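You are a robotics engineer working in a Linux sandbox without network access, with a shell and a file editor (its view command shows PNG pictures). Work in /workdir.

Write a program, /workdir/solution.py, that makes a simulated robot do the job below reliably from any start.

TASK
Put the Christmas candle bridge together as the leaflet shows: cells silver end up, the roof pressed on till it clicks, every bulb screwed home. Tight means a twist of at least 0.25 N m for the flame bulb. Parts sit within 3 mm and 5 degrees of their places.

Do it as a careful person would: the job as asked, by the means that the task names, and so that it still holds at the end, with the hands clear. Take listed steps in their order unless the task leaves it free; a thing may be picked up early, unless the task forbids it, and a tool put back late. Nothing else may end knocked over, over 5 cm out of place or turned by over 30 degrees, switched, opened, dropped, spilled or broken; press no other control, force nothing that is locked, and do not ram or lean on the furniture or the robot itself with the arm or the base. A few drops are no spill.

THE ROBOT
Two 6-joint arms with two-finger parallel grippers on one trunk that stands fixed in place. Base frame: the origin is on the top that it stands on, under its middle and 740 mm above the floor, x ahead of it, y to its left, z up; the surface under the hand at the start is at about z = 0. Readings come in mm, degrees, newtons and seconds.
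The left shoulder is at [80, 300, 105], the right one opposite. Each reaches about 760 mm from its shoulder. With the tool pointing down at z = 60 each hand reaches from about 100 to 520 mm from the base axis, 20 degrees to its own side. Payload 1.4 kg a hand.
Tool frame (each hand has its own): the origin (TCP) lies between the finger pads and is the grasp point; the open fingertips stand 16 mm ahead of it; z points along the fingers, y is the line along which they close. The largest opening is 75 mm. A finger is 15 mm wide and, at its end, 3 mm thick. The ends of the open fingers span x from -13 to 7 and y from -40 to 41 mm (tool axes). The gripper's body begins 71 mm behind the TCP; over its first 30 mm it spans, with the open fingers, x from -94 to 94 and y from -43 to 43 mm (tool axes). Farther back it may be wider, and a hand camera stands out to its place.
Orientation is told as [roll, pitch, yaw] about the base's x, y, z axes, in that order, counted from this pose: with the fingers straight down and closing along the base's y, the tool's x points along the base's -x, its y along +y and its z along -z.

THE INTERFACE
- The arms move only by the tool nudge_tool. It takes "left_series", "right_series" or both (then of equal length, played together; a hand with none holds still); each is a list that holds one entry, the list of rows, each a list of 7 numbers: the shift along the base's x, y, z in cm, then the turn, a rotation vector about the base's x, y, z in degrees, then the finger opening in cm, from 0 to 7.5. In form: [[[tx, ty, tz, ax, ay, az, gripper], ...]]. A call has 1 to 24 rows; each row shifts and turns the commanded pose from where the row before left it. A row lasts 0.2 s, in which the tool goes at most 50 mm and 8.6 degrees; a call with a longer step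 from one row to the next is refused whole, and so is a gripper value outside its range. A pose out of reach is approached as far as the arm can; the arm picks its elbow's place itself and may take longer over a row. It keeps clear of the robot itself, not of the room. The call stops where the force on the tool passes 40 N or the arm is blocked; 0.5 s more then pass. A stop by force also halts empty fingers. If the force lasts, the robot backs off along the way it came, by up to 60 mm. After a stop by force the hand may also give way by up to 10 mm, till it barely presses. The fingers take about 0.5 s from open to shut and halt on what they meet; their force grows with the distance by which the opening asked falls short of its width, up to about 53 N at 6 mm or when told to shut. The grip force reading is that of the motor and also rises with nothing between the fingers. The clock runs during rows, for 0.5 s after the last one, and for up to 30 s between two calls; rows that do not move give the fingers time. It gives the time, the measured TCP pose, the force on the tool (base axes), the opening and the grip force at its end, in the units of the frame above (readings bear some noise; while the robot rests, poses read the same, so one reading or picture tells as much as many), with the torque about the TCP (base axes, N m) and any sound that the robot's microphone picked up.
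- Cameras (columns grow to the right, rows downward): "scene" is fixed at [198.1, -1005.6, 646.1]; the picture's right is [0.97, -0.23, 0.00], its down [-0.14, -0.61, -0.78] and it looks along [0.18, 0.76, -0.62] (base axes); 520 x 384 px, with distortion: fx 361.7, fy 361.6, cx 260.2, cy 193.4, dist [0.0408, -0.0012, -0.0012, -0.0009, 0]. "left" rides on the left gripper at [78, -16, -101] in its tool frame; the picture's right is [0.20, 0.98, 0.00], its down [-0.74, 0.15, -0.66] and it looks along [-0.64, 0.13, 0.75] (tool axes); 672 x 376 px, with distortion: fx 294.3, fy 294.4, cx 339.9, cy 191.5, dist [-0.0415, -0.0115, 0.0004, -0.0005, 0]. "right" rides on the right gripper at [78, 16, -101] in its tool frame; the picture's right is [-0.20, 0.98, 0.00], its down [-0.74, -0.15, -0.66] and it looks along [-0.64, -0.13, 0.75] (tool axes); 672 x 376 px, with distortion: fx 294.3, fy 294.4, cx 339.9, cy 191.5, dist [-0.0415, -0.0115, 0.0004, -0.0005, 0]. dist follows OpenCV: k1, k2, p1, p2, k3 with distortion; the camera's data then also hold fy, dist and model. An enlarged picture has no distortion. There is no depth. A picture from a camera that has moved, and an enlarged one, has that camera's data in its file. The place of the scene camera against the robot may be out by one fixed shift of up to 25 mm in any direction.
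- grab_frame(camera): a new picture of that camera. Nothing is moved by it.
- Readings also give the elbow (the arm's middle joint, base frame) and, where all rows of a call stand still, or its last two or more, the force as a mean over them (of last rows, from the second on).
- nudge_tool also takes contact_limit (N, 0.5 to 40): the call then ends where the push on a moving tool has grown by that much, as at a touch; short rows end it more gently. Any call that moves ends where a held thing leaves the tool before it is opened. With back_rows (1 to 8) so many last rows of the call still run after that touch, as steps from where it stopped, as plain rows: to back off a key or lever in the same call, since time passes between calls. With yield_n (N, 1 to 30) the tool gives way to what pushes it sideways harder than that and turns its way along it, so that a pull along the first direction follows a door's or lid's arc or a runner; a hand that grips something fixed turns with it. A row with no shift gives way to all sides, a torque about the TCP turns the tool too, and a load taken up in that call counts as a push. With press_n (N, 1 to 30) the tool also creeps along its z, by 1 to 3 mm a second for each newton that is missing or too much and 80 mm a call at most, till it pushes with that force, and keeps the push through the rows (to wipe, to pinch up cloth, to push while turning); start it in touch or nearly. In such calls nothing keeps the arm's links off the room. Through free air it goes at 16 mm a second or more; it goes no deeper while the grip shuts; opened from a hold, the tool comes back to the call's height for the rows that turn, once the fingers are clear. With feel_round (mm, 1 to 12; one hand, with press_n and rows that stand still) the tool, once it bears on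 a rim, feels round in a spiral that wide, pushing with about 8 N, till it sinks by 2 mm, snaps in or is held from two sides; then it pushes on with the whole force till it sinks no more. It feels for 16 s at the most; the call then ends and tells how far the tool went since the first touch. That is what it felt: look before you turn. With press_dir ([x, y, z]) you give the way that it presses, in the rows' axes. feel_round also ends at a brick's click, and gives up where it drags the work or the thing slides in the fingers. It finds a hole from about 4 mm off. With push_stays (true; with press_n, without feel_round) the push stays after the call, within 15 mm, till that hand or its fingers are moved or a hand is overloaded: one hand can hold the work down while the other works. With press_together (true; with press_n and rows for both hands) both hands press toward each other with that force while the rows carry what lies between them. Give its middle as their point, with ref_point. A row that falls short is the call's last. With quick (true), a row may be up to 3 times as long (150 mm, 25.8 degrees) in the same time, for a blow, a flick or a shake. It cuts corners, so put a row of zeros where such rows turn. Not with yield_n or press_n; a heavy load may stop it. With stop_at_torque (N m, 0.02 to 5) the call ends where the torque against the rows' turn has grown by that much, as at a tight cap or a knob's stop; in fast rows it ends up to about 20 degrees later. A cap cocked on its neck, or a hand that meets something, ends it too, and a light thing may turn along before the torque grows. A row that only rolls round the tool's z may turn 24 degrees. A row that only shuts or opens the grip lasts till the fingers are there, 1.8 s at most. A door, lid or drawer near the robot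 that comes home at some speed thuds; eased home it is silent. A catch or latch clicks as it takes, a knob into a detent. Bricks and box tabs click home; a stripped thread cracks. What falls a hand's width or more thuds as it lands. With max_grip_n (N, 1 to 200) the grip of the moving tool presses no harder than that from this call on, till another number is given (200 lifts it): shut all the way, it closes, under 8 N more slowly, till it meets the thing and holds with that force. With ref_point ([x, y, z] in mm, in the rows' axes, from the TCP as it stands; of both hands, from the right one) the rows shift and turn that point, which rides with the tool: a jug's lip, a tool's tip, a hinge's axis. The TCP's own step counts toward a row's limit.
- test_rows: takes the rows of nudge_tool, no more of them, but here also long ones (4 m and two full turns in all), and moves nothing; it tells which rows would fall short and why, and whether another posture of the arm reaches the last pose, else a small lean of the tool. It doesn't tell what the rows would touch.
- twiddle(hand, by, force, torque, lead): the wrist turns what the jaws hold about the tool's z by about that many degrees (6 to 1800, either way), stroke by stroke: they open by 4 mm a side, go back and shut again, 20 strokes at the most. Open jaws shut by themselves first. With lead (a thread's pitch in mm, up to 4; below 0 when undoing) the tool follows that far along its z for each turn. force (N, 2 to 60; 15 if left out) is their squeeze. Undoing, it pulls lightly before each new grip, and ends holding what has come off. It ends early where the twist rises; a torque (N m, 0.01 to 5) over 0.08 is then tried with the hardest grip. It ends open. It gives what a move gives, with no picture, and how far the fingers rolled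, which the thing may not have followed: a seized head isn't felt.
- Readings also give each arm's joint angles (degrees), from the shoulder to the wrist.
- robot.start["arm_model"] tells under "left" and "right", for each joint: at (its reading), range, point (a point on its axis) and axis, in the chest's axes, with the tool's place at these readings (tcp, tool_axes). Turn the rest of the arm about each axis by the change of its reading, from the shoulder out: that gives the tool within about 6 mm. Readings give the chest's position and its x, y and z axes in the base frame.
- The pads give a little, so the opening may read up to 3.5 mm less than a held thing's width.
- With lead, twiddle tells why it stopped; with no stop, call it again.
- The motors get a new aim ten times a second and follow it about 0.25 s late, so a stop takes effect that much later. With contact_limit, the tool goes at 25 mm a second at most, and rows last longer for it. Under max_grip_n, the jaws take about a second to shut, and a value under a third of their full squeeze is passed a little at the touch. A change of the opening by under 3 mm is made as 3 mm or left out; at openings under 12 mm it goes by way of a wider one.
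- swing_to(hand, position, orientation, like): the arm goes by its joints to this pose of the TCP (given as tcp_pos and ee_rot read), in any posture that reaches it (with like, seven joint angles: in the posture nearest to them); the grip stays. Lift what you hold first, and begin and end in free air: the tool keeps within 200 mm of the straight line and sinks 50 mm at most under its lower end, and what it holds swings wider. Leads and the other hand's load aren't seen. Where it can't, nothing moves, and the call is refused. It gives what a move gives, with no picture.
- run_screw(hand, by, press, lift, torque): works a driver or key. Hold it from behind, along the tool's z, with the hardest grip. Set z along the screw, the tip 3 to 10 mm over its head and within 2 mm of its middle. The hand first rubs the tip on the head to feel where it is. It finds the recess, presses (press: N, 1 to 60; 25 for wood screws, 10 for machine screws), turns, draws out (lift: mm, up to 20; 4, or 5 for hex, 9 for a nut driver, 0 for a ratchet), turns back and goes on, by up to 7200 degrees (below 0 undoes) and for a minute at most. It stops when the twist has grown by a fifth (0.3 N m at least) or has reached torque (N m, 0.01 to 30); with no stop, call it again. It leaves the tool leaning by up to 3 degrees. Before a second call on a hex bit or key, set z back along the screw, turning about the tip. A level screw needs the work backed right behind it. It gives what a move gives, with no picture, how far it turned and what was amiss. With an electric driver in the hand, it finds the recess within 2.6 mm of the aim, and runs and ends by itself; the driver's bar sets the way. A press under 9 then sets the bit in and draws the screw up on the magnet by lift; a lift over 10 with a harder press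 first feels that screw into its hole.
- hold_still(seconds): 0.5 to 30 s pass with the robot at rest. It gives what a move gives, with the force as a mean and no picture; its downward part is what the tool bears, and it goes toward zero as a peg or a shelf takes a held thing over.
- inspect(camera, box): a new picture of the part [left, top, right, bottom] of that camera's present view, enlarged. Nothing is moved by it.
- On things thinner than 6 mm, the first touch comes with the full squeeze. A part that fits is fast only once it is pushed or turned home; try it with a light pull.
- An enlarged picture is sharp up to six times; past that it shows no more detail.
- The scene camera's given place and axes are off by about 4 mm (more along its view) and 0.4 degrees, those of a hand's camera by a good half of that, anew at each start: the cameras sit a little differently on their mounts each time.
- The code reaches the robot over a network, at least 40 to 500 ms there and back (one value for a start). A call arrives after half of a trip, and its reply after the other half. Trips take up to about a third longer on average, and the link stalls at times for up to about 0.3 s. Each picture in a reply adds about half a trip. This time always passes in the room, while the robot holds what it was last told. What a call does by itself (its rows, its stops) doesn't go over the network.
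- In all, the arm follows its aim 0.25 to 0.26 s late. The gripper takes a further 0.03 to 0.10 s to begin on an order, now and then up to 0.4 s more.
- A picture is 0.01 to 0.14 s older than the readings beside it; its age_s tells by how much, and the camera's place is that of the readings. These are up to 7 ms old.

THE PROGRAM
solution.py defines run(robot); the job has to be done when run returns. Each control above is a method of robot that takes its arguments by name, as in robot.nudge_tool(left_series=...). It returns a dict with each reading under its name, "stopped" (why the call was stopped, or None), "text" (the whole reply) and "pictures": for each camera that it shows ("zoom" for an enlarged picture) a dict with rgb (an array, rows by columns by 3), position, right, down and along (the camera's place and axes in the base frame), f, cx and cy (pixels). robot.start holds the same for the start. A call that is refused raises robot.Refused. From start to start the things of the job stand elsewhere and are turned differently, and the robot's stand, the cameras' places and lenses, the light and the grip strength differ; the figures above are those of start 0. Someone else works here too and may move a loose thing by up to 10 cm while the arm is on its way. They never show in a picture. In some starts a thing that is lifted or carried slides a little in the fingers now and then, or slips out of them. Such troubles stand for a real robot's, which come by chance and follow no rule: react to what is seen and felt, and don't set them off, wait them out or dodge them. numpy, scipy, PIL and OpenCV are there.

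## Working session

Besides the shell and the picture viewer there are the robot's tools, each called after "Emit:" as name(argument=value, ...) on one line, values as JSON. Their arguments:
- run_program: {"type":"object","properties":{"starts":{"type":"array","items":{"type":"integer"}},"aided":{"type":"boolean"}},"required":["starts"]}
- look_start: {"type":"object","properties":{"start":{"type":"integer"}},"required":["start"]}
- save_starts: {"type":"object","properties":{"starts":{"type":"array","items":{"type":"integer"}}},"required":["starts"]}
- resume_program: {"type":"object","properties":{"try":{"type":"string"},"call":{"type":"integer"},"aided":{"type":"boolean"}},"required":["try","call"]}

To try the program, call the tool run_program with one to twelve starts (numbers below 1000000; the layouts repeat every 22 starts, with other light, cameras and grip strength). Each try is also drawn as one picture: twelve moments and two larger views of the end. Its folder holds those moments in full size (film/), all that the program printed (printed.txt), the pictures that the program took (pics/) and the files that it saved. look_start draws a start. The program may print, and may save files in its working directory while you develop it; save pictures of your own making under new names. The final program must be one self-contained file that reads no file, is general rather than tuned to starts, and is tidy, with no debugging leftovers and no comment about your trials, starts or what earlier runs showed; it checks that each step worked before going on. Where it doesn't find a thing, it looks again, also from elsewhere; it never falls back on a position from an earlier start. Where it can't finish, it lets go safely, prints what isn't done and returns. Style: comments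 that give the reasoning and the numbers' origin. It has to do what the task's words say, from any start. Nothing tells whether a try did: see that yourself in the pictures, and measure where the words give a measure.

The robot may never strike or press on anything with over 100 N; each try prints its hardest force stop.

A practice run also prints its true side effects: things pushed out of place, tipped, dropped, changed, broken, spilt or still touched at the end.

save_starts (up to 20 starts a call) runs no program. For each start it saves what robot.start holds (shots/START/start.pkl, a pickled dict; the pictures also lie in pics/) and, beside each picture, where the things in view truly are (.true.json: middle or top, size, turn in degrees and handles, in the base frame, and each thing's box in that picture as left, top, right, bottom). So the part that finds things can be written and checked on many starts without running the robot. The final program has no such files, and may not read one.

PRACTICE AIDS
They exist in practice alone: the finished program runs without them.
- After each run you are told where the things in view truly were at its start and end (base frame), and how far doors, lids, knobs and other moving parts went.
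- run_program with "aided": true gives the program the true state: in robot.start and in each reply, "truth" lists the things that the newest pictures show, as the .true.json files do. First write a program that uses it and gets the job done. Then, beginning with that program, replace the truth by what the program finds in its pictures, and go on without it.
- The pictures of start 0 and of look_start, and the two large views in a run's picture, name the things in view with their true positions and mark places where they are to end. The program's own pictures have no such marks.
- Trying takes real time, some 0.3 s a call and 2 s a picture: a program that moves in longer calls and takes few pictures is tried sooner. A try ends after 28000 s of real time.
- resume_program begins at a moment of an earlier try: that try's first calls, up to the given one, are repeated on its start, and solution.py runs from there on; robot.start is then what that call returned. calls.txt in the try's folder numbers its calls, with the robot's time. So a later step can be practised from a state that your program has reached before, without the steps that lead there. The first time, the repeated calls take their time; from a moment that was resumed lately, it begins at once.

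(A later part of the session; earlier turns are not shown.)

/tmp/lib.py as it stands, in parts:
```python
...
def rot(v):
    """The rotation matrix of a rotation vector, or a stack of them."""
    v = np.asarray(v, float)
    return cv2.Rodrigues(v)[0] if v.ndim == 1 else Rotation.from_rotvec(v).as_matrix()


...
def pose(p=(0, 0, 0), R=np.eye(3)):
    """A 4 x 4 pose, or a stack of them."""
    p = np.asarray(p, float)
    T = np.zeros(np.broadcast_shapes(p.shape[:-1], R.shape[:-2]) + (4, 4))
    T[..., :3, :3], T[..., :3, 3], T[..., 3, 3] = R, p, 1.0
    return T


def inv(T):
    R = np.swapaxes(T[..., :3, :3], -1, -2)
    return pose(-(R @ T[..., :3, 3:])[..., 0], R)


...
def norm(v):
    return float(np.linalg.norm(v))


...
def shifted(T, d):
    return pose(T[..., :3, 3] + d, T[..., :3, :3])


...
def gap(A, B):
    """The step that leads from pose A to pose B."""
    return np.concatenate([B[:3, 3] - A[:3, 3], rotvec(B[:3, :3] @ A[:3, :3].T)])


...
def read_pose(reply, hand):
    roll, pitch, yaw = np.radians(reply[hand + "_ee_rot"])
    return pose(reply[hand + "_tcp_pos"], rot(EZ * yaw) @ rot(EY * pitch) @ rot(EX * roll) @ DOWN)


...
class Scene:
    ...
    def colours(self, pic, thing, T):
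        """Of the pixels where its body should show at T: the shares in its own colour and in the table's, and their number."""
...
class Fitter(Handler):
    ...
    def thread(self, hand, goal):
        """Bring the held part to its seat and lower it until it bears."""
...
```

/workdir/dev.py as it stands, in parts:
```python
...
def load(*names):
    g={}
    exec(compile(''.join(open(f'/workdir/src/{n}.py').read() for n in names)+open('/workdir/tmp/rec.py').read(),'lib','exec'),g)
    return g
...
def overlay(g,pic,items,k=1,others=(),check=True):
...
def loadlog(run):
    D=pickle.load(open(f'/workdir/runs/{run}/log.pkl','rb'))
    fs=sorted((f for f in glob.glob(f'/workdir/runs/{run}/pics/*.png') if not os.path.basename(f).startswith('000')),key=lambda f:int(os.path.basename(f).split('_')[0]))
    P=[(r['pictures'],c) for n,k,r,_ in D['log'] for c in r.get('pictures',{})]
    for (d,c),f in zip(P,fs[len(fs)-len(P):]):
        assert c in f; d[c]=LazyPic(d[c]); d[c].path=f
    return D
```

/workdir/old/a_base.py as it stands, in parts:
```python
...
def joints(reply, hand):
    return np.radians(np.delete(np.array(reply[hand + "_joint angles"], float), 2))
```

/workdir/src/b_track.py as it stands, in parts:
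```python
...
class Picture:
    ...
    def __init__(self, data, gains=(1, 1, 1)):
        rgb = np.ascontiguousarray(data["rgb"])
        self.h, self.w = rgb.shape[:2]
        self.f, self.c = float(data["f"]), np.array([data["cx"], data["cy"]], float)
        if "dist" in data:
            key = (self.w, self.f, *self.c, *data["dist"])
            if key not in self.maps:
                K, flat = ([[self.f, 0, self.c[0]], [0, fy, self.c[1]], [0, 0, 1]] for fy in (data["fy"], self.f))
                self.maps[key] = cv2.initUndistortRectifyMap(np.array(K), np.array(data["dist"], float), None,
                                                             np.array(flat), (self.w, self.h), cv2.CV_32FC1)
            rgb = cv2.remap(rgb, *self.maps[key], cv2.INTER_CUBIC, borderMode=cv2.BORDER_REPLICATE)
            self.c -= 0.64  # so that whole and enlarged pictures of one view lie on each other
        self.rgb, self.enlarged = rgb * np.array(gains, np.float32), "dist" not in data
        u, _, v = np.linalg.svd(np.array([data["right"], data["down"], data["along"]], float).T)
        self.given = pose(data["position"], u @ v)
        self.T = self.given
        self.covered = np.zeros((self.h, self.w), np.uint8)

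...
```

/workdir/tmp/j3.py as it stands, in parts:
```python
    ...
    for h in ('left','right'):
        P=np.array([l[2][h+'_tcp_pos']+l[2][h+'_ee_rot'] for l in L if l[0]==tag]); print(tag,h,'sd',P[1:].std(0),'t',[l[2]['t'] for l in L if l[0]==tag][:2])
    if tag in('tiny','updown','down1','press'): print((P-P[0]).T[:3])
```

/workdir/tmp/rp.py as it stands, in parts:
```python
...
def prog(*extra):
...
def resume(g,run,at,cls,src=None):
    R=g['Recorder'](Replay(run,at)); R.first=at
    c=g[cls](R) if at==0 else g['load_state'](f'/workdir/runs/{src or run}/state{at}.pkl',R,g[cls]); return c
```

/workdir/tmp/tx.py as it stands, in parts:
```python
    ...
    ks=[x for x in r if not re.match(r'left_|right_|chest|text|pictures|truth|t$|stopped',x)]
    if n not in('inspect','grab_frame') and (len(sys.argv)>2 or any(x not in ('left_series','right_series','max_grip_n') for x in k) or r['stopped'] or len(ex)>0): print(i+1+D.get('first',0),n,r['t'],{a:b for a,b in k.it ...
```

```bash
cd /workdir && for s in 5 6; do echo == $s; cat runs/023_start$s/dev.txt | cut -c1-200; cat runs/023_start$s/printed.txt | tail -8; ls runs/023_start$s | tr '\n' ' '; done
```

```text
== 5
[58] checkpoint 58 t 122.3 139.2 cpu 8
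[58] cell 1 cost 1.3
[58] take cell right [130.0, -115.0, -0.0] tilt 0 lean 5 w 14
[68]   taken [-0.2, 0.1, -1.2, -0.4, -0.1, -0.1] 81/95 F[0.4, 2.3, -0.1] M[0.05, 0.02, -0.01] gap 13.0 gf 18.9  
[68] thread cell 1 lean 5
[71]   sight [1.4, -2.8, 10.2] tilt [0.2, 0.4] 73/81 284/351
[73]   sight [2.1, -1.1, 7.0] tilt [-0.1, 0.3] 74/81 288/344
[75]   sight [0.1, -0.1, 3.6] tilt [0.2, 0.3] 75/81 284/343
[76]   press 5  [-1.2, 0.1, -1.2] tilt [0.3, 0.4] F[2.2, -0.1, 0.4] M[-0.01, 0.03, 0.05] gap 12.8 gf 23.5  
[77]   sight [-1.0, -0.1, -1.5] tilt [0.2, 0.6] 46/56 292/335
[79]   sight [-3.9, -1.0, 8.9] tilt [0.5, 0.4] 78/81 275/324
[81]   sight [-3.6, -1.0, 7.4] tilt [0.8, 0.4] 76/80 280/328
[83]   sight [0.0, 0.3, 4.0] tilt [0.8, 0.4] 74/81 263/345
[84]   press 5  [0.8, 0.6, 2.4] tilt [0.5, 0.3] F[2.3, 0.6, 9.0] M[0.04, 0.03, 0.03] gap 12.8 gf 23.7  
[85]   sight [1.2, 0.9, 2.5] tilt [0.5, 0.2] 74/81 260/347
[87]   sight [-0.6, -0.0, 9.9] tilt [1.0, 0.3] 76/80 282/344
[89]   sight [-1.5, -0.5, 7.5] tilt [1.1, 0.4] 77/80 267/335
[91]   sight [-0.3, -0.1, 4.8] tilt [1.1, 0.3] 72/80 266/343
[92]   press 5  [-0.3, -0.4, 0.1] tilt [1.1, 0.4] F[-1.0, 0.3, 0.4] M[0.01, 0.03, -0.01] gap 12.8 gf 23.7  
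[93]   sight [-0.7, -0.8, 0.0] tilt [1.4, 1.3] 70/83 258/343
[95]   sight [-1.5, -0.6, 9.4] tilt [1.4, 0.5] 77/80 261/344
[97]   sight [0.9, 0.4, 3.1] tilt [0.1, -0.1] 72/80 283/347
[99]   sight [0.9, 0.3, 3.1] tilt [0.0, -0.1] 77/81 282/348
[101]   sight [1.1, 0.4, 3.4] tilt [-0.2, -0.2] 72/80 282/348
[103]   sight [0.2, 0.0, 3.3] tilt [-0.3, -0.2] 76/81 302/346
[104]   !! right None F[-3.3, -1.3, 4.3] M[0.09, 0.08, -0.09] gap 12.8 gf 23.6  {'the right tool went since the first touch': [-0.1, 0.7, -0.1]}
[104]   press 5 {'feel_round': 3} [-0.6, -0.4, -31.3] tilt [-0.1, 0.6] F[-3.3, -1.3, 4.3] M[0.09, 0.08, -0.09] gap 12.8 gf 23.6  {'the right tool went since the first touch': [-0.1, 0.7, -0.1]}
[105]   press 10  [-0.6, -0.8, -31.8] tilt [-0.1, 0.7] F[0.5, -0.5, 14.5] M[0.0, 0.15, -0.02] gap 12.8 gf 23.9  
[108]   done 44 52 [0.4, 0.4, -1.7] [-0.6, 1.6]
[108] checkpoint 108 t 122.3 209.7 cpu 10
[108] cell 2 cost 1.3
[108] take cell right [247.0, -275.0, -0.0] tilt 0 lean 5 w 14
[117]   taken [0.2, -0.0, -1.0, -0.1, 0.8, -0.4] 82/96 F[-1.0, 0.7, -2.5] M[0.01, -0.03, -0.07] gap 12.8 gf 23.4  
[117] thread cell 2 lean 6
[120]   sight [-1.6, -0.4, 9.7] tilt [0.6, 0.6] 81/82 273/285
[122]   sight [-2.1, -0.7, 7.2] tilt [1.1, 0.6] 78/82 271/285
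[124]   sight [0.1, 0.1, 5.1] tilt [0.8, 0.4] 78/82 260/286
[125]   press 5  [-0.7, -0.2, -0.2] tilt [1.0, 0.5] F[0.2, 0.0, 0.9] M[-0.04, 0.0, -0.03] gap 12.8 gf 23.5  
[126]   sight [-0.5, -0.7, -0.2] tilt [1.3, 1.4] 70/83 259/281
[128]   sight [-2.7, -1.2, 8.2] tilt [1.5, 0.7] 77/83 277/289
[130]   sight [3.4, 2.0, 5.5] tilt [-0.2, -0.2] 76/80 252/282
[132]   sight [-0.5, -0.1, 4.5] tilt [-0.2, -0.3] 74/80 254/285
[133]   press 5  [-0.6, -0.3, 0.1] tilt [-0.2, -0.3] F[3.4, 1.8, 1.2] M[-0.03, 0.03, 0.02] gap 12.8 gf 23.0  
[134]   sight [-0.8, -0.5, 0.0] tilt [0.0, 0.2] 68/82 260/281
[136]   sight [-1.6, -0.5, 10.8] tilt [0.1, -0.2] 77/80 267/285
[138]   sight [-1.3, -0.3, 8.4] tilt [0.2, -0.3] 76/81 265/284
[140]   sight [-0.7, -0.1, 4.5] tilt [0.3, -0.3] 74/81 269/286
[142]   sight [-0.1, -0.1, 3.6] tilt [0.2, -0.4] 75/81 265/288
[143]   press 5  [0.1, -0.3, -0.3] tilt [0.2, -0.4] F[-0.2, 0.0, 1.4] M[-0.02, 0.0, 0.01] gap 12.8 gf 23.3  
[144]   sight [0.2, -0.6, -0.3] tilt [0.3, 0.1] 69/81 262/281
[146]   sight [-1.8, -1.3, 8.7] tilt [0.7, -0.1] 76/81 274/289
[148]   sight [-1.6, -1.3, 7.0] tilt [0.8, -0.1] 75/81 270/285
[150]   sight [0.2, -0.4, 4.9] tilt [0.8, -0.2] 76/81 271/289
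[151]   !! right None F[0.4, 1.6, 9.7] M[-0.05, 0.03, -0.01] gap 12.8 gf 23.6  {'the right tool went since the first touch': [0.3, 0.5, -0.2]}
[151]   press 5 {'feel_round': 3} [-0.4, -0.4, -30.7] tilt [1.7, 0.9] F[0.4, 1.6, 9.7] M[-0.05, 0.03, -0.01] gap 12.8 gf 23.6  {'the right tool went since the first touch': [0.3, 0.5, -0.2]}
[152]   press 10  [-0.4, -0.5, -30.9] tilt [1.8, 1.0] F[-3.2, -1.4, 8.5] M[-0.01, 0.0, 0.02] gap 12.8 gf 23.1  
[155]   done 47 52 [-1.2, 0.8, -1.1] [1.2, 1.2]
[155] checkpoint 155 t 122.3 276.4 cpu 13
[155] the roof cost 0.1
[155] take roof right [481.0, -465.0, -0.0] tilt 0 lean 5 w 42.4
[167]   taken [-2.3, -0.2, -1.6, 0.5, 0.8, 0.6] 117/142 F[-2.2, 1.2, -0.8] M[0.0, -0.03, 0.02] gap 42.5 gf 28.5  
[167] thread the roof lean 6
[170]   sight [-0.6, -0.6, 25.5] tilt [0.6, 0.2] 100/135 136/160
[172]   sight [1.6, 0.1, 4.7] tilt [-0.2, -0.0] 125/159 33/37
[175]   sight [-0.4, -0.2, 2.0] tilt [0.1, -0.0] 9/44 274/290
[176]   press 5  [-0.8, -0.3, -0.8] tilt [0.0, -0.1] F[2.6, -1.6, 6.7] M[0.12, 0.1, 0.02] gap 42.5 gf 28.6  
[178]   sight [-0.1, -1.4, -1.0] tilt [0.1, -1.1] 5/43 262/273
[180]   sight [-2.2, -1.2, 7.0] tilt [0.5, -2.4] 127/157 69/70
[182]   sight [0.5, 0.4, 3.9] tilt [0.1, -0.4] 128/165 27/36
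[184]   sight [0.8, 0.6, 4.0] tilt [0.0, -0.5] 130/164 32/40
[186]   sight [1.3, 0.9, 3.5] tilt [-0.0, -0.4] 128/166 34/35
[188]   sight [-0.3, 0.2, 3.0] tilt [0.0, -0.3] 126/164 27/38
[189]   press 5  [-1.3, -0.1, 0.0] tilt [0.0, -0.3] F[0.9, 1.5, 7.3] M[-0.22, -0.06, -0.03] gap 42.5 gf 28.2  
[190]   sight [-1.0, 0.4, 0.1] tilt [-0.0, -1.2] 136/169 29/29
[192]   sight [-2.0, 0.1, 7.4] tilt [0.3, -1.2] 124/160 69/70
[194]   sight [-1.8, -0.3, 7.1] tilt [0.3, -1.1] 117/161 65/74
[196]   sight [-0.5, -0.2, 4.9] tilt [0.4, -1.3] 127/161 53/54
[197]   press 5  [0.4, -0.0, 0.4] tilt [0.3, -1.3] F[-0.2, -0.4, 1.7] M[0.02, 0.0, -0.02] gap 42.5 gf 27.6  
[198]   sight [0.4, 0.1, 0.4] tilt [0.3, -1.2] 134/168 26/27
[200]   sight [-0.9, -1.0, 9.4] tilt [0.6, -1.2] 116/159 84/85
[202]   sight [-1.0, -1.0, 8.1] tilt [0.7, -1.1] 114/162 72/78
[204]   sight [0.4, -0.7, 5.5] tilt [0.6, -1.3] 126/161 60/61
[206]   sight [-0.7, -0.3, 3.4] tilt [0.8, -1.2] 127/165 38/40
[208]   sight [-0.8, -0.4, 2.6] tilt [0.9, -1.1] 129/166 37/37
[210]   sight [0.9, 0.4, 3.5] tilt [0.7, -1.2] 133/165 34/39
[211]   !! right None F[-2.7, -2.4, 5.8] M[0.06, -0.03, -0.01] gap 42.5 gf 28.2  {'the right tool went since the first touch': [0.0, 0.4, 0.0]}
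[211]   press 5 {'feel_round': 3} [-0.0, 1.5, -4.8] tilt [1.1, -0.3] F[-2.7, -2.4, 5.8] M[0.06, -0.03, -0.01] gap 42.5 gf 28.2  {'the right tool went since the first touch': [0.0, 0.4, 0.0]}
[213]   !! right None F[-0.2, -2.0, 11.2] M[0.05, -0.3, 0.05] gap 42.4 gf 47.5  {'heard': 'snap'}
[213]   press 12  [-0.3, 1.1, -6.4] tilt [1.2, -0.2] F[-0.2, -2.0, 11.2] M[0.05, -0.3, 0.05] gap 42.4 gf 47.5  {'heard': 'snap'}
[214]   press 18  [-0.6, 0.8, -7.1] tilt [1.0, -0.2] F[0.0, -3.3, 19.7] M[-0.04, 0.02, 0.11] gap 42.4 gf 47.4  
[215]   press 24  [-1.1, 0.7, -7.6] tilt [1.0, -0.2] F[0.4, -2.1, 23.3] M[-0.21, 0.38, 0.17] gap 42.4 gf 47.1  
[216]   press 30  [-2.6, 0.3, -10.7] tilt [1.2, -0.1] F[1.3, -0.9, 26.4] M[-0.51, 0.51, 0.05] gap 42.4 gf 47.3  
[219]   done 157 175 [-0.2, 0.3, 1.1] [0.7, -2.1]
[219] checkpoint 219 t 122.3 357.8 cpu 15
[219] dish 1 cost 1.3
[219] take dish right [227.0, 52.0, -0.0] tilt 0 lean 10 w 41.3
[229]   taken [0.5, -0.1, -2.0, 0.1, 3.0, -0.3] 97/117 F[-0.8, -0.4, -2.4] M[0.04, 0.0, -0.02] gap 39.6 gf 17.8  
[229] thread dish 1 lean 13
[233]   sight [-1.5, -0.7, 10.9] tilt [0.4, 0.1] 96/117 104/104
[235]   sight [-2.6, -0.6, 6.0] tilt [1.0, 0.0] 97/117 92/94
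[237]   sight [-1.3, -0.5, 3.2] tilt [1.1, -0.1] 98/117 85/86
[239]   sight [0.5, 0.0, 3.5] tilt [1.0, -0.1] 99/117 80/81
[240]   press 5  [0.7, -0.0, -1.6] tilt [1.1, -0.1] F[0.5, -0.1, 1.2] M[0.03, 0.02, 0.02] gap 39.6 gf 17.1  
[241]   sight [0.6, -0.1, -1.5] tilt [1.1, -0.1] 99/117 65/66
[243]   sight [-1.3, 0.3, 9.1] tilt [1.5, -0.1] 96/118 100/101
[245]   sight [2.8, -0.2, 1.8] tilt [-0.2, 0.1] 99/117 79/79
[247]   sight [0.2, 0.2, 2.7] tilt [-0.2, 0.2] 99/117 77/77
[248]   press 5  [-0.7, 0.5, -0.6] tilt [-0.4, 0.2] F[2.4, 0.3, 6.5] M[-0.04, 0.0, -0.01] gap 39.6 gf 17.5  
[249]   sight [-0.9, -0.1, -0.7] tilt [-0.3, 0.1] 99/117 67/68
[251]   sight [-2.6, 0.4, 4.3] tilt [0.1, -0.0] 100/117 82/83
[253]   sight [-0.3, -0.1, 5.3] tilt [0.0, 0.1] 99/117 85/85
[254]   press 5  [-2.5, 0.3, 0.1] tilt [0.6, -0.1] F[1.6, -0.1, 4.2] M[0.02, 0.02, 0.0] gap 39.6 gf 18.0  
[255]   sight [-2.2, 0.2, 0.1] tilt [0.6, -0.1] 99/117 70/70
[257]   sight [-2.4, 0.1, 11.2] tilt [0.6, 0.1] 96/118 100/103
[259]   sight [3.9, -0.2, 5.1] tilt [-0.6, 0.0] 99/117 81/84
[261]   sight [0.0, 0.6, 1.7] tilt [-0.2, -0.2] 99/117 74/74
[262]   !! right None F[2.2, -0.1, 6.0] M[0.0, -0.01, -0.01] gap 39.6 gf 17.9  {'the right tool went since the first touch': [-0.1, -0.1, 0.1]}
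[262]   press 5 {'feel_round': 3} [-0.6, 2.1, -0.6] tilt [-1.0, -0.9] F[2.2, -0.1, 6.0] M[0.0, -0.01, -0.01] gap 39.6 gf 17.9  {'the right tool went since the first touch': [-0.1, -0.1, 0.1]}
[263]   sight [-0.7, 1.2, -0.4] tilt [-1.0, -0.8] 101/118 59/61
[265]   sight [-3.3, 1.3, 3.9] tilt [-0.5, -0.9] 99/117 77/78
[267]   sight [-0.2, 0.6, 4.1] tilt [-0.6, -0.9] 99/117 80/81
[269]   sight [0.1, 0.3, 3.4] tilt [-0.5, -0.9] 100/117 74/78
[270]   press 5  [-2.0, 0.7, -0.5] tilt [-0.0, -1.0] F[2.3, 0.0, 6.9] M[0.04, -0.01, 0.03] gap 39.6 gf 17.9  
[271]   sight [-2.0, 0.9, -0.5] tilt [-0.0, -1.0] 98/117 66/68
[273]   sight [-2.2, 0.8, 8.9] tilt [0.3, -1.0] 99/118 94/94
[275]   sight [-2.1, 0.4, 6.2] tilt [0.7, -1.1] 99/117 86/89
[277]   sight [-0.2, 0.1, 3.9] tilt [0.7, -1.1] 99/117 78/80
[278]   !! right None F[0.0, -0.6, 4.1] M[-0.01, -0.02, -0.01] gap 39.6 gf 17.3  {'the right tool went since the first touch': [-0.2, 0.0, -0.3]}
[278]   press 5 {'feel_round': 3} [-1.3, 0.9, -1.0] tilt [-0.5, -0.5] F[0.0, -0.6, 4.1] M[-0.01, -0.02, -0.01] gap 39.6 gf 17.3  {'the right tool went since the first touch': [-0.2, 0.0, -0.3]}
[279]   sight [-0.6, 0.2, -0.8] tilt [-0.6, -0.4] 100/117 63/64
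[281]   sight [-8.1, 3.2, 4.9] tilt [0.0, -0.4] 99/117 78/78
  File "solution.py", line 2095, in run
    hand=fetch(c,goal); t=hand.load; c.thread(hand,goal)
                                     ~~~~~~~~^^^^^^^^^^^
  File "solution.py", line 2040, in g
    r=f(self,*a,**k)
  File "solution.py", line 1966, in thread
    raise Trouble(f"the {thing.kind.name} does not go in")
<run_path>.Trouble: the dish does not go in
calls.txt d0068_held.jpg d0071_sight.jpg d0073_sight.jpg d0075_sight.jpg d0077_sight.jpg d0079_sight.jpg d0081_sight.jpg d0083_sight.jpg d0085_sight.jpg d0087_sight.jpg d0089_sight.jpg d0091_sight.jpg d0093_sight.jpg d0095_sight.jpg d0097_sight.jpg d0099_sight.jpg d0101_sight.jpg d0103_sight.jpg d0108_done.jpg d0117_held.jpg d0120_sight.jpg d0122_sight.jpg d0124_sight.jpg d0126_sight.jpg d0128_sight.jpg d0130_sight.jpg d0132_sight.jpg d0134_sight.jpg d0136_sight.jpg d0138_sight.jpg d0140_sight.jpg d0142_sight.jpg d0144_sight.jpg d0146_sight.jpg d0148_sight.jpg d0150_sight.jpg d0155_done.jpg d0167_held.jpg d0170_sight.jpg d0172_sight.jpg d0175_sight.jpg d0178_sight.jpg d0180_sight.jpg d0182_sight.jpg d0184_sight.jpg d0186_sight.jpg d0188_sight.jpg d0190_sight.jpg d0192_sight.jpg d0194_sight.jpg d0196_sight.jpg d0198_sight.jpg d0200_sight.jpg d0202_sight.jpg d0204_sight.jpg d0206_sight.jpg d0208_sight.jpg d0210_sight.jpg d0219_done.jpg d0229_held.jpg d0233_sight.jpg d0235_sight.jpg d0237_sight.jpg d0239_sight.jpg d0241_sight.jpg d0243_sight.jpg d0245_sight.jpg d0247_sight.jpg d0249_sight.jpg d0251_sight.jpg d0253_sight.jpg d0255_sight.jpg d0257_sight.jpg d0259_sight.jpg d0261_sight.jpg d0263_sight.jpg d0265_sight.jpg d0267_sight.jpg d0269_sight.jpg d0271_sight.jpg d0273_sight.jpg d0275_sight.jpg d0277_sight.jpg d0279_sight.jpg d0281_sight.jpg dev.txt film film.png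 log.pkl pics printed.txt solution.py state108.pkl state155.pkl state219.pkl state58.pkl == 6
[49] checkpoint 49 t 114.8 56.2 cpu 7
[49] cell 1 cost 1.6
[49] take cell left [193.0, -56.0, 0.0] tilt 0 lean 15 w 14
[59]   taken [-0.4, -0.0, -2.0, 0.2, 0.7, 0.2] 90/106 F[0.8, -1.9, -0.9] M[-0.03, 0.01, 0.03] gap 12.9 gf 16.6  
[59] thread cell 1 lean 16
  File "solution.py", line 1956, in thread
    self.sight(hand, goal)
    ~~~~~~~~~~^^^^^^^^^^^^
  File "solution.py", line 2040, in g
    r=f(self,*a,**k)
  File "solution.py", line 1933, in sight
    raise Trouble("the bridge is not where it was")
<run_path>.Trouble: the bridge is not where it was
calls.txt d0059_held.jpg dev.txt film film.png log.pkl pics printed.txt solution.py state49.pkl 
```

```bash
cd /workdir && cat runs/023_start6/calls.txt | tail -8 | cut -c1-200; ls runs/023_start6/pics | tail -12; ls runs/023_start6/film; cat dev.py | head -80; cat tmp/rp.py
```

```text
56 127.3 s nudge_tool
57 129.3 s nudge_tool
58 131.1 s nudge_tool
59 131.3 s inspect
60 135.1 s nudge_tool
61 135.4 s grab_frame
62 136.0 s inspect
63 136.5 s grab_frame
069_zoom.json
069_zoom.png
071_zoom.json
071_zoom.png
077_zoom.json
077_zoom.png
079_left.json
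079_left.png
080_zoom.json
080_zoom.png
081_left.json
081_left.png
00_0s.png
01_14s.png
02_25s.png
03_30s.png
04_45s.png
05_61s.png
06_72s.png
07_85s.png
08_103s.png
09_112s.png
10_129s.png
11_137s.png
import sys,pickle,json,glob,os,time,re
import numpy as np, cv2
np.set_printoptions(suppress=True,linewidth=200,precision=2)
from tools import sheet
def load(*names):
    g={}
    exec(compile(''.join(open(f'/workdir/src/{n}.py').read() for n in names)+open('/workdir/tmp/rec.py').read(),'lib','exec'),g)
    return g
def loadpic(path):
    d=json.load(open(path[:-4]+'.json')); d['rgb']=cv2.cvtColor(cv2.imread(path),cv2.COLOR_BGR2RGB); return d
def overlay(g,pic,items,k=1,others=(),check=True):
    im=cv2.resize(cv2.cvtColor(pic.rgb.clip(0,255).astype(np.uint8),cv2.COLOR_RGB2BGR),None,fx=k,fy=k,interpolation=cv2.INTER_CUBIC)
    for pieces,T in items:
        X,uv,n,o=g['edge_points'](pic,pieces,T,others,4)
        if not len(X): continue
        d,good=g['find_edges'](pic,uv,n,np.array([str(s.colour) for s in pieces])[o],3)
        for p,a,b in zip(uv,d,good):
            cv2.circle(im,tuple(np.round(((p+.5)*k-.5)*8).astype(int).tolist()),8,(0,255,0) if b and abs(a)<1.3 else (255,0,255),-1,shift=3)
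    return im
ALL=[os.path.basename(f)[:-3] for f in sorted(glob.glob('/workdir/src/[a-z]_*.py'))]
def draw(g,c,pic,k=1.0):
    im=cv2.resize(cv2.cvtColor(pic.rgb.clip(0,255).astype(np.uint8),cv2.COLOR_RGB2BGR),None,fx=k,fy=k,interpolation=cv2.INTER_CUBIC)
    for t in c.things+[c.leaflet]*bool(c.leaflet):
        T=c.where(t); p=None
        for s in t.kind.pieces:
            C=pic.outline(s.corners,T)
            if C is not None:
                p=((pic.pixels(C).clip(-4e3,4e3)+.5)*k-.5); cv2.polylines(im,[np.round(p*8).astype(np.int32)],True,(0,255,0) if t.sightings>2 else (255,0,255),1,cv2.LINE_AA,3)
        if p is not None and t.kind.name not in('bridge','leaflet'): cv2.putText(im,t.kind.name[:6]+str(t.sightings),tuple((p.max(0)).astype(int).tolist()),0,.4,(0,255,255),1,cv2.LINE_AA)
    return im

class LazyPic(dict):
    def __missing__(s,k):
        if k!='rgb': raise KeyError(k)
        return cv2.cvtColor(cv2.imread(s.path),cv2.COLOR_BGR2RGB)
def loadlog(run):
    D=pickle.load(open(f'/workdir/runs/{run}/log.pkl','rb'))
    fs=sorted((f for f in glob.glob(f'/workdir/runs/{run}/pics/*.png') if not os.path.basename(f).startswith('000')),key=lambda f:int(os.path.basename(f).split('_')[0]))
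    P=[(r['pictures'],c) for n,k,r,_ in D['log'] for c in r.get('pictures',{})]
    for (d,c),f in zip(P,fs[len(fs)-len(P):]):
        assert c in f; d[c]=LazyPic(d[c]); d[c].path=f
    return D
# offline replay of a logged try with the present code: G=prog(); c=resume(G,run,checkpoint)
from dev import *
import traceback
class End(Exception): pass
class Replay:
    class Refused(Exception): pass
    def __init__(s,run,at=0):
        s.D=loadlog(run); s.first=s.D.get('first',0); s.n=max(at-s.first,0); s.start=s.D['start'] if s.n==0 else s.D['log'][s.n-1][2]
    def __getattr__(s,name):
        def f(**k):
            if s.n>=len(s.D['log']): raise End('log ends')
            n,kk,r,_=s.D['log'][s.n]
            if n!=name: raise End(f'call {s.n+s.first+1}: {name} instead of {n}')
            s.n+=1; return r
        return f
def prog(*extra):
    g={}; fs=sorted(glob.glob('/workdir/src/[a-z]_*.py'))+['/workdir/tmp/rec.py','/workdir/tmp/dbg.py','/workdir/tmp/hooks.py']+['/workdir/'+e for e in extra]
    src=''.join(open(f).read() for f in fs); open('/tmp/lib.py','w').write(src); os.makedirs('/tmp/dry',exist_ok=True); os.chdir('/tmp/dry'); exec(compile(src,'/tmp/lib.py','exec'),g); return g
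def resume(g,run,at,cls,src=None):
    R=g['Recorder'](Replay(run,at)); R.first=at
    c=g[cls](R) if at==0 else g['load_state'](f'/workdir/runs/{src or run}/state{at}.pkl',R,g[cls]); return c
```

View /workdir/runs/023_start6/film.png

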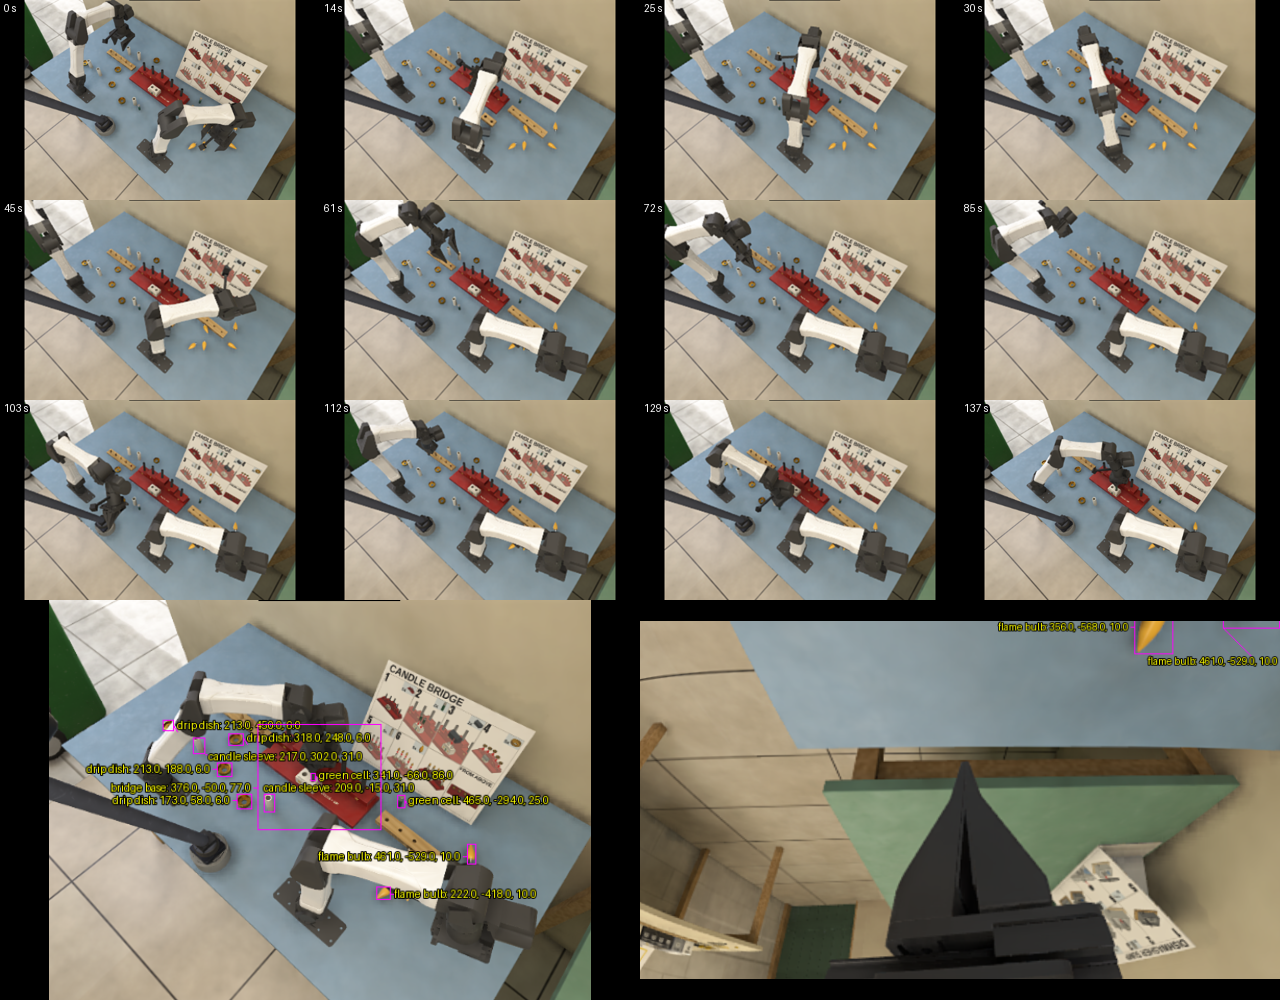

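```bash
cd /workdir && cat > tmp/t4.py <<'E'
from rp import *
g=prog(); c=resume(g,'023_start6',49,'Fitter'); g['_C'][:]=[c]
f0=g['Scene'].fit; k=[0]
def fit(s,pic,thing,S,begin=None):
    r=f0(s,pic,thing,S,begin)
    if thing is s.bridge:
        print(len(s.robot.log)+49,'bridge',r.hits,r.total,pic.enlarged,g['gap'](thing.T,r.T)*[1,1,1,57,57,57],np.sqrt(np.diag(S))*[1,1,1,57,57,57],s.colours(pic,thing,r.T))
        cv2.imwrite(f'/tmp/dry/b{k[0]}.png',overlay(g,pic,[(thing.kind.pieces,thing.T)],1)); k[0]+=1
    return r
g['Scene'].fit=fit
try:
    goal=g['GOALS'][0]; h=g['fetch'](c,goal); c.thread(h,goal)
except Exception: traceback.print_exc()
E
rm -f /tmp/dry/b*.png; ./py tmp/t4.py; python3 tools.py /tmp/o.png 2 1 /tmp/dry/b[0-5].png
```

```text
51 bridge 270 272 False [-0.95  0.33 -0.61  0.18  0.04 -0.12] [0.95 1.19 1.11 0.18 0.16 0.18] (np.float64(0.9791666666666666), np.float64(0.0), 23616)
61 bridge 457 469 False [ 0.39 -0.57  1.07 -0.11 -0.11  0.08] [0.98 0.99 1.11 0.17 0.16 0.17] (np.float64(0.972972972972973), np.float64(0.0), 45732)
62 bridge 111 378 True [-0.07  0.    0.03  0.01  0.02 -0.03] [0.15 0.12 0.19 0.04 0.06 0.05] (np.float64(1.0), np.float64(0.0), 143622)
63 bridge 242 465 False [-2.74  2.24 -0.07 -0.01  0.01  0.35] [4.   4.   0.19 0.04 0.06 1.  ] (np.float64(0.9541284403669725), np.float64(0.009174311926605505), 44472)Traceback (most recent call last):
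  File "/workdir/tmp/t4.py", line 12, in <module>
    goal=g['GOALS'][0]; h=g['fetch'](c,goal); c.thread(h,goal)
                                              ~~~~~~~~^^^^^^^^
  File "/tmp/lib.py", line 2040, in g
    r=f(self,*a,**k)
  File "/tmp/lib.py", line 1956, in thread
    self.sight(hand, goal)
    ~~~~~~~~~~^^^^^^^^^^^^
  File "/tmp/lib.py", line 2040, in g
    r=f(self,*a,**k)
  File "/tmp/lib.py", line 1933, in sight
    raise Trouble("the bridge is not where it was")
Trouble: the bridge is not where it was
```

View /tmp/o.png

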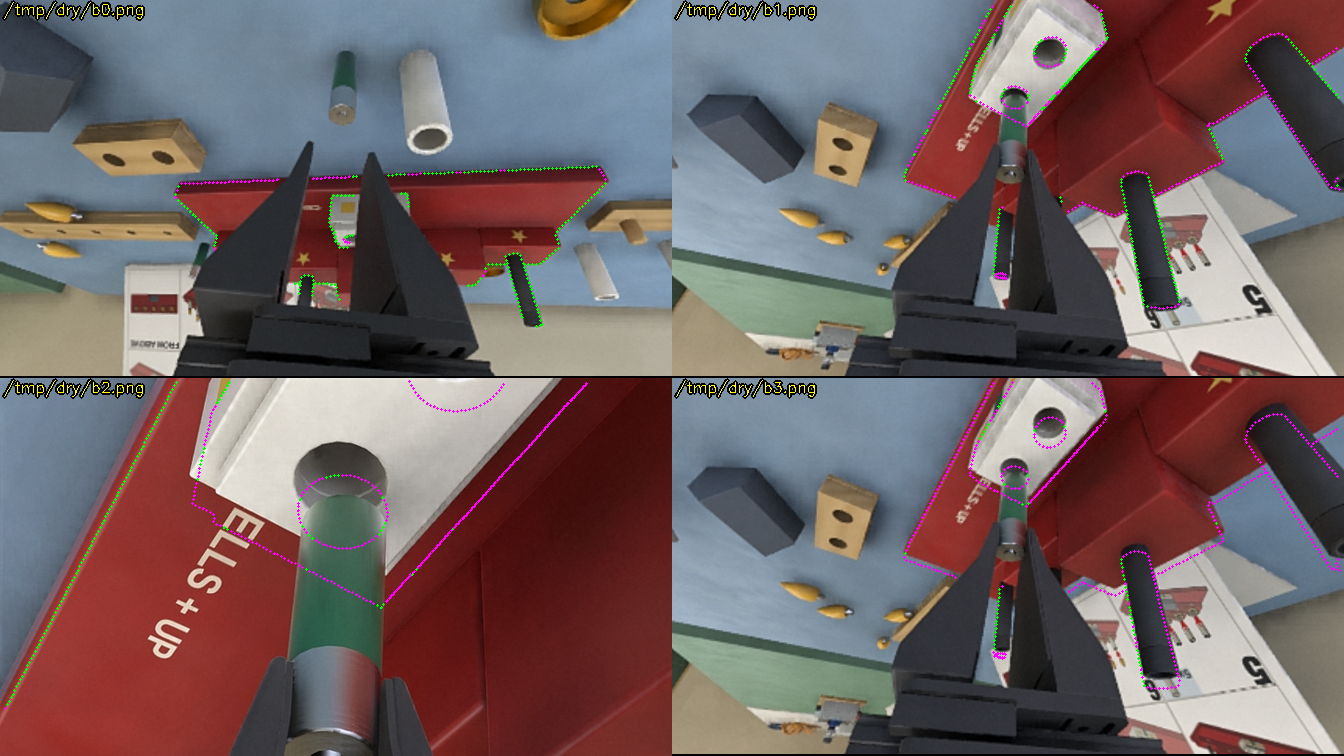

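```bash
cd /workdir && cat > tmp/t5.py <<'E'
from dev import *
D=loadlog('023_start6')
for i in range(58,63):
    n,k,r,_=D['log'][i]; print(i+1,n,r['t'],r.get('left_tcp_pos'),r.get('left_ee_rot'),r.get('left_joint angles'),r.get('left_ft_force'),[ (p.get('age_s'),p['position']) for p in r.get('pictures',{}).values()])
n,k,r,_=D['log'][59]; print(np.round(k['left_series'][0],2)); print(r['text'])
# how often does the pose change between a move's reply and the next picture?
for run in ['023_start0','023_start5','023_start13','023_start14','023_start6']:
    D=loadlog(run); L=D['log']
    for i in range(1,len(L)):
        if L[i][0]!='nudge_tool':
            for h in ('left','right'):
                a,b=L[i-1][2],L[i][2]
                if h+'_tcp_pos' in a and h+'_tcp_pos' in b and h in (L[i][1]['camera'],):
                    d=np.linalg.norm(np.subtract(a[h+'_tcp_pos'],b[h+'_tcp_pos']))
                    if d>0.35: print(run,i+1,L[i][0],h,round(d,1),np.round(np.subtract(b[h+'_joint angles'],a[h+'_joint angles']),1))
E
./py tmp/t5.py
```

```text
Traceback (most recent call last):
  File "/workdir/tmp/t5.py", line 4, in <module>
    n,k,r,_=D['log'][i]; print(i+1,n,r['t'],r.get('left_tcp_pos'),r.get('left_ee_rot'),r.get('left_joint angles'),r.get('left_ft_force'),[ (p.get('age_s'),p['position']) for p in r.get('pictures',{}).values()])
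                                     ~^^^^^
KeyError: 't'
```

```bash
cd /workdir && sed -i "s/r\['t'\]/r.get('t')/" tmp/t5.py && ./py tmp/t5.py; ./py - <<'E'
from dev import *
D=loadlog('023_start6')
for i in (60,61):
    r=D['log'][i][2]; print({k:v for k,v in r.items() if k!='pictures'}); print(dict(list(r['pictures'].values())[0]))
E
```

```text
59 inspect None None None None None [(0.111, array([ 98.6, -37.9, 171.8]))]
60 nudge_tool 135.1 [338.8, -57.7, 112.8] [-2.4, -15.2, -66.4] [51.1, 39.6, 0.0, 53.2, 73.1, 83.7, -14.8] [1.9, -2.4, 1.3] []
61 grab_frame None None None None None [(0.119, array([286.5,  31.1, 190.1]))]
62 inspect None None None None None [(0.091, array([286.6,  29.8, 191.9]))]
63 grab_frame None None None None None [(0.116, array([286.6,  29.8, 191.9]))]
[[ 1.38 -0.98  1.7  -3.01 -2.56 -5.09  0.  ]
 [ 0.93 -0.6   1.41 -1.81 -1.81 -4.16  0.  ]
 [ 0.73  0.3  -0.26  2.07  1.24 -4.15  0.  ]
 [ 1.53 -0.05  0.07  0.93  0.44 -5.87  0.  ]
 [ 1.62 -0.    0.03  0.65  0.35 -5.93  0.  ]
 [ 1.69  0.05 -0.02  0.38  0.24 -5.96  0.  ]
 [ 1.75  0.1  -0.07  0.11  0.11 -5.97  0.  ]
 [ 1.8   0.16 -0.12 -0.15 -0.03 -5.97  0.  ]
 [ 1.63  0.25 -0.34 -0.12  0.25 -5.31  0.  ]
 [ 0.82  0.18 -0.31 -0.02  0.34 -2.67  0.  ]
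 [ 0.    0.    0.    0.    0.    0.    0.  ]
 [ 0.    0.    0.    0.    0.    0.    0.  ]
 [ 0.    0.    0.    0.    0.    0.    0.  ]]
t: 135.1
left_tcp_pos: [338.8, -57.7, 112.8]
left_ee_rot: [-2.4, -15.2, -66.4]
left_ft_force: [1.9, -2.4, 1.3]
left_mean force: [-1.95, 2.01, -1.1]
left_ft_torque: [0.03, -0.01, 0.0]
left_finger_gap: 12.9
left_finger_force: 17.0
left_joint angles: [51.1, 39.6, 0.0, 53.2, 73.1, 83.7, -14.8]
left_elbow: [178.1, 152.9, 308.2]
right_tcp_pos: [134.7, -585.1, 230.6]
right_ee_rot: [-0.2, -20.8, -75.0]
right_ft_force: [0.8, -0.1, 0.2]
right_mean force: [-0.07, -0.21, 0.01]
right_ft_torque: [-0.02, -0.03, -0.02]
right_finger_gap: 0.0
right_finger_force: 42.7
right_joint angles: [-75.2, -0.1, 0.0, 80.0, 79.3, 90.2, -0.1]
right_elbow: [64.9, -319.0, 369.1]
left joints allow a turn about the tool's z of: [100.0, -140.0]
chest position: [-0.1, 0.1, 105.0]
chest axes: [[1.0, 0.0, 0.0], [0.0, 1.0, 0.0], [0.0, 0.0, 1.0]]
{'stopped': None, 'text': 'taken', 'taken': ''}
{'position': array([286.5,  31.1, 190.1]), 'right': array([ 0.82,  0.56, -0.09]), 'down': array([ 0.38, -0.43,  0.82]), 'along': array([ 0.42, -0.71, -0.57]), 'f': 294.3, 'cx': 339.9, 'cy': 191.5, 'fy': 294.4, 'dist': array([-0.04, -0.01,  0.  , -0.  ,  0.  ]), 'model': 'radial', 'age_s': 0.119}
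{'stopped': None, 'text': '3.31 times; it has an f, cx and cy of its own', '3.31 times; it has an f, cx and cy of its own': ''}
{'position': array([286.6,  29.8, 191.9]), 'right': array([ 0.83,  0.56, -0.09]), 'down': array([ 0.38, -0.42,  0.82]), 'along': array([ 0.42, -0.71, -0.56]), 'f': 974.2, 'cx': 332.1, 'cy': 437.2, 'age_s': 0.091}
```

```bash
cd /workdir && cat > tmp/t5.py <<'E'
from dev import *
g=load('a_base','b_track')
np.set_printoptions(precision=5)
tot=0
for run in ['023_start0','023_start5','023_start13','023_start14','023_start6']:
    D=loadlog(run); L=D['log']; S=D['start']
    def given(p):
        u,_,v=np.linalg.svd(np.array([p['right'],p['down'],p['along']],float).T); return g['pose'](p['position'],u@v)
    mount={h:g['inv'](g['read_pose'](S,h))@given(S['pictures'][h]) for h in ('left','right')}
    last=S; prev=None; ds=[]
    for i,(n,k,r,_) in enumerate(L):
        if 'left_tcp_pos' in r: last=r; prev=None; lk=k
        elif n in('grab_frame','inspect'):
            h=k['camera']; p=list(r['pictures'].values())[0]; T=given(p)
            if tot==0: print(p['right'],p['position'])
            tot+=1
            d=g['gap'](g['read_pose'](last,h)@mount[h],T); ds.append(d)
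            if prev is not None and g['norm'](g['gap'](prev,T)[:3])>0.15: print(run,i+1,'between pictures',np.round(g['gap'](prev,T)*[1,1,1,57,57,57],2))
            prev=T
    ds=np.array(ds)*[1,1,1,57,57,57]; print(run,len(ds),'sd',ds.std(0).round(2),'max',np.abs(ds).max(0).round(2))
print(tot)
E
./py tmp/t5.py; cat tmp/cal3.py
```

```text
[0.9529 0.193  0.2338] [209.5 -89.2 409.4]
023_start0 217 between pictures [0.4  0.3  0.6  0.09 0.02 0.07]
023_start0 208 sd [0.65 0.83 0.34 0.04 0.05 0.04] max [2.36 1.61 1.13 0.14 0.2  0.13]
023_start5 124 sd [0.7  0.92 0.23 0.05 0.07 0.04] max [1.96 1.8  0.72 0.17 0.2  0.16]
023_start13 196 sd [0.65 0.41 0.21 0.04 0.04 0.04] max [1.31 2.18 0.89 0.22 0.19 0.13]
023_start14 146 between pictures [ 1.2   1.    1.    0.29 -0.25  0.07]
023_start14 383 between pictures [ 0.1  -0.2  -1.3   0.15 -0.17  0.03]
023_start14 234 sd [0.51 0.48 0.27 0.07 0.07 0.04] max [1.28 1.79 1.31 0.29 0.19 0.16]
023_start6 62 between pictures [ 0.1  -1.3   1.8  -0.26 -0.29 -0.16]
023_start6 26 sd [0.54 0.87 0.48 0.07 0.06 0.09] max [1.58 2.75 1.48 0.25 0.19 0.37]
788
from cal1 import *
B1=dict(hb=16,xf=-96.8,xb=29.1,L=188.8,p=72,h0=86,dh=24,lp=65.9,rp=6.95,rh=5.5,sw=23.3,sl=35.3,cx=-70,cl=33.9,cw=20.85,ch=43,ll=30.4,lw=17.55,lh=49.9,hy=16,hr=7.48)
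def mount(h):
    s=1 if h=='right' else -1
    R=np.array([[-0.203*s,-0.7386,-0.6429],[0.9792,-0.1531*s,-0.1333*s],[0,-0.6565,0.7543]]); u,_,v=np.linalg.svd(R)
    return pose([78.2,16.2*s,-100.17 if s>0 else -101.14],u@v)
if __name__=='__main__':
  out={}
  S=model(B1)
  for s in (6,7,16):
    D,L=views(s); o=[]
    for l,(T,sh) in zip(L,pickle.load(open(f'tmp/fit{s}.pkl','rb'))):
        if sh<0.7: continue
        f=fit_edges([(l['P'],[])],S,T,spread(30,6),(3,3,3),4); h=l['hand']; st=D['start']
        off=(read_pose(st,h)@mount(h))[:3,3]-st['pictures'][h]['position']
        Tr=shifted(l['P'].given,off)@inv(mount(h)); q=Chain(st,h).inverse(Tr)
        o.append(dict(hand=h,tag=l['tag'],q=q,q0=joints(l['r'],h),rel=inv(l['P'].T)@f.T,info=f.info,fit=f.T,Tr=Tr,force=l['r'][h+'_ft_force'],torque=l['r'][h+'_ft_torque']))
    out[s]=(D['start'],o)
  pickle.dump(out,open('tmp/obs.pkl','wb'))
  st,o=out[6]
  for l in o[:26]+o[-10:]:
    h=l['hand']; T=pose([408.9,-38.5,0])@inv(l['rel'])@inv(mount(h)); d,w=gap(l['Tr'],T)
    print(h[0],l['tag'][0],np.degrees(l['q']).round(),np.degrees(Chain(st,h).inverse(T)-l['q']).round(1),d.round(1),np.degrees(w).round(1))
```

```bash
cd /workdir && cat > tmp/t5.py <<'E'
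from dev import *
from scipy.optimize import least_squares
g=load('a_base','b_track'); globals().update({k:g[k] for k in 'pose inv gap read_pose shifted rot norm'.split()})
np.set_printoptions(precision=2)
def given(p):
    u,_,v=np.linalg.svd(np.array([p['right'],p['down'],p['along']],float).T); return pose(p['position'],u@v)
for run in ['023_start0','023_start5','023_start13','023_start14','023_start6']:
    D=loadlog(run); L=D['log']; S=D['start']
    for h in ('left','right'):
        pairs=[(read_pose(S,h),given(S['pictures'][h]))]; last=S
        for i,(n,k,r,_) in enumerate(L):
            if 'left_tcp_pos' in r: last=r
            elif n in('grab_frame','inspect') and k['camera']==h: pairs.append((read_pose(last,h),given(list(r['pictures'].values())[0])))
        M0=inv(pairs[0][0])@pairs[0][1]
        def res(x): 
            M=M0@pose(x[:3],rot(x[3:6]/57)); return np.array([gap(shifted(A@M,x[6:]),B)*[1,1,1,57,57,57] for A,B in pairs])
        x=least_squares(lambda x:res(x).ravel(),np.zeros(9),loss='soft_l1',f_scale=.1).x; M=M0@pose(x[:3],rot(x[3:6]/57)); r=res(x); e=np.linalg.norm(r[:,:3],axis=1)
        print(run,h,len(pairs),M[:3,3],np.round(M[:3,2],3),x[6:],'med',np.median(e).round(2),'big',np.sort(e)[::-1][:8].round(1),S['chest position'])
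E
./py tmp/t5.py
```

```text
023_start0 left 8 [  78.22  -16.12 -100.55] [-0.64  0.13  0.76] [ 0.3  -0.41  0.79] med 0.31 big [0.6 0.3 0.3 0.3 0.3 0.2 0.1 0. ] [-0.1, -0.0, 105.1]
023_start0 right 202 [  78.16   16.21 -100.6 ] [-0.64 -0.13  0.75] [ 1.2   0.2  -0.46] med 0.26 big [1.  0.8 0.8 0.8 0.7 0.7 0.7 0.7] [-0.1, -0.0, 105.1]
023_start5 left 10 [  78.23  -16.26 -100.8 ] [-0.64  0.13  0.75] [ 0.48 -0.31  0.46] med 0.15 big [0.4 0.3 0.2 0.2 0.2 0.1 0.1 0.1] [0.1, -0.1, 105.1]
023_start5 right 116 [  78.18   16.24 -100.61] [-0.64 -0.13  0.75] [ 0.85  0.6  -0.4 ] med 0.23 big [0.7 0.6 0.6 0.5 0.5 0.5 0.5 0.4] [0.1, -0.1, 105.1]
023_start13 left 8 [  78.27  -16.38 -100.57] [-0.64  0.13  0.76] [0.46 0.32 0.59] med 0.18 big [0.3 0.2 0.2 0.2 0.1 0.1 0.1 0.1] [0.0, -0.1, 105.2]
023_start13 right 190 [  78.18   16.18 -100.59] [-0.64 -0.14  0.75] [-0.16  1.11 -0.42] med 0.29 big [0.9 0.7 0.6 0.6 0.6 0.6 0.6 0.5] [0.0, -0.1, 105.2]
023_start14 left 125 [  78.17  -16.24 -100.6 ] [-0.64  0.13  0.76] [-0.37 -0.09  0.42] med 0.24 big [1.6 0.9 0.6 0.6 0.5 0.5 0.5 0.5] [-0.0, 0.0, 105.0]
023_start14 right 111 [  78.21   16.2  -100.62] [-0.64 -0.13  0.75] [-0.05 -0.83 -0.32] med 0.25 big [1.5 0.7 0.5 0.4 0.4 0.4 0.4 0.4] [-0.0, 0.0, 105.0]
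023_start6 left 19 [  78.25  -16.21 -100.62] [-0.64  0.13  0.75] [-0.42 -0.28  0.6 ] med 0.25 big [1.6 1.6 0.6 0.5 0.5 0.4 0.4 0.4] [-0.1, 0.1, 105.0]
023_start6 right 9 [  78.36   16.15 -100.92] [-0.64 -0.13  0.75] [ 0.41 -1.2  -0.72] med 0.2 big [0.6 0.3 0.2 0.2 0.2 0.2 0.1 0.1] [-0.1, 0.1, 105.0]
```

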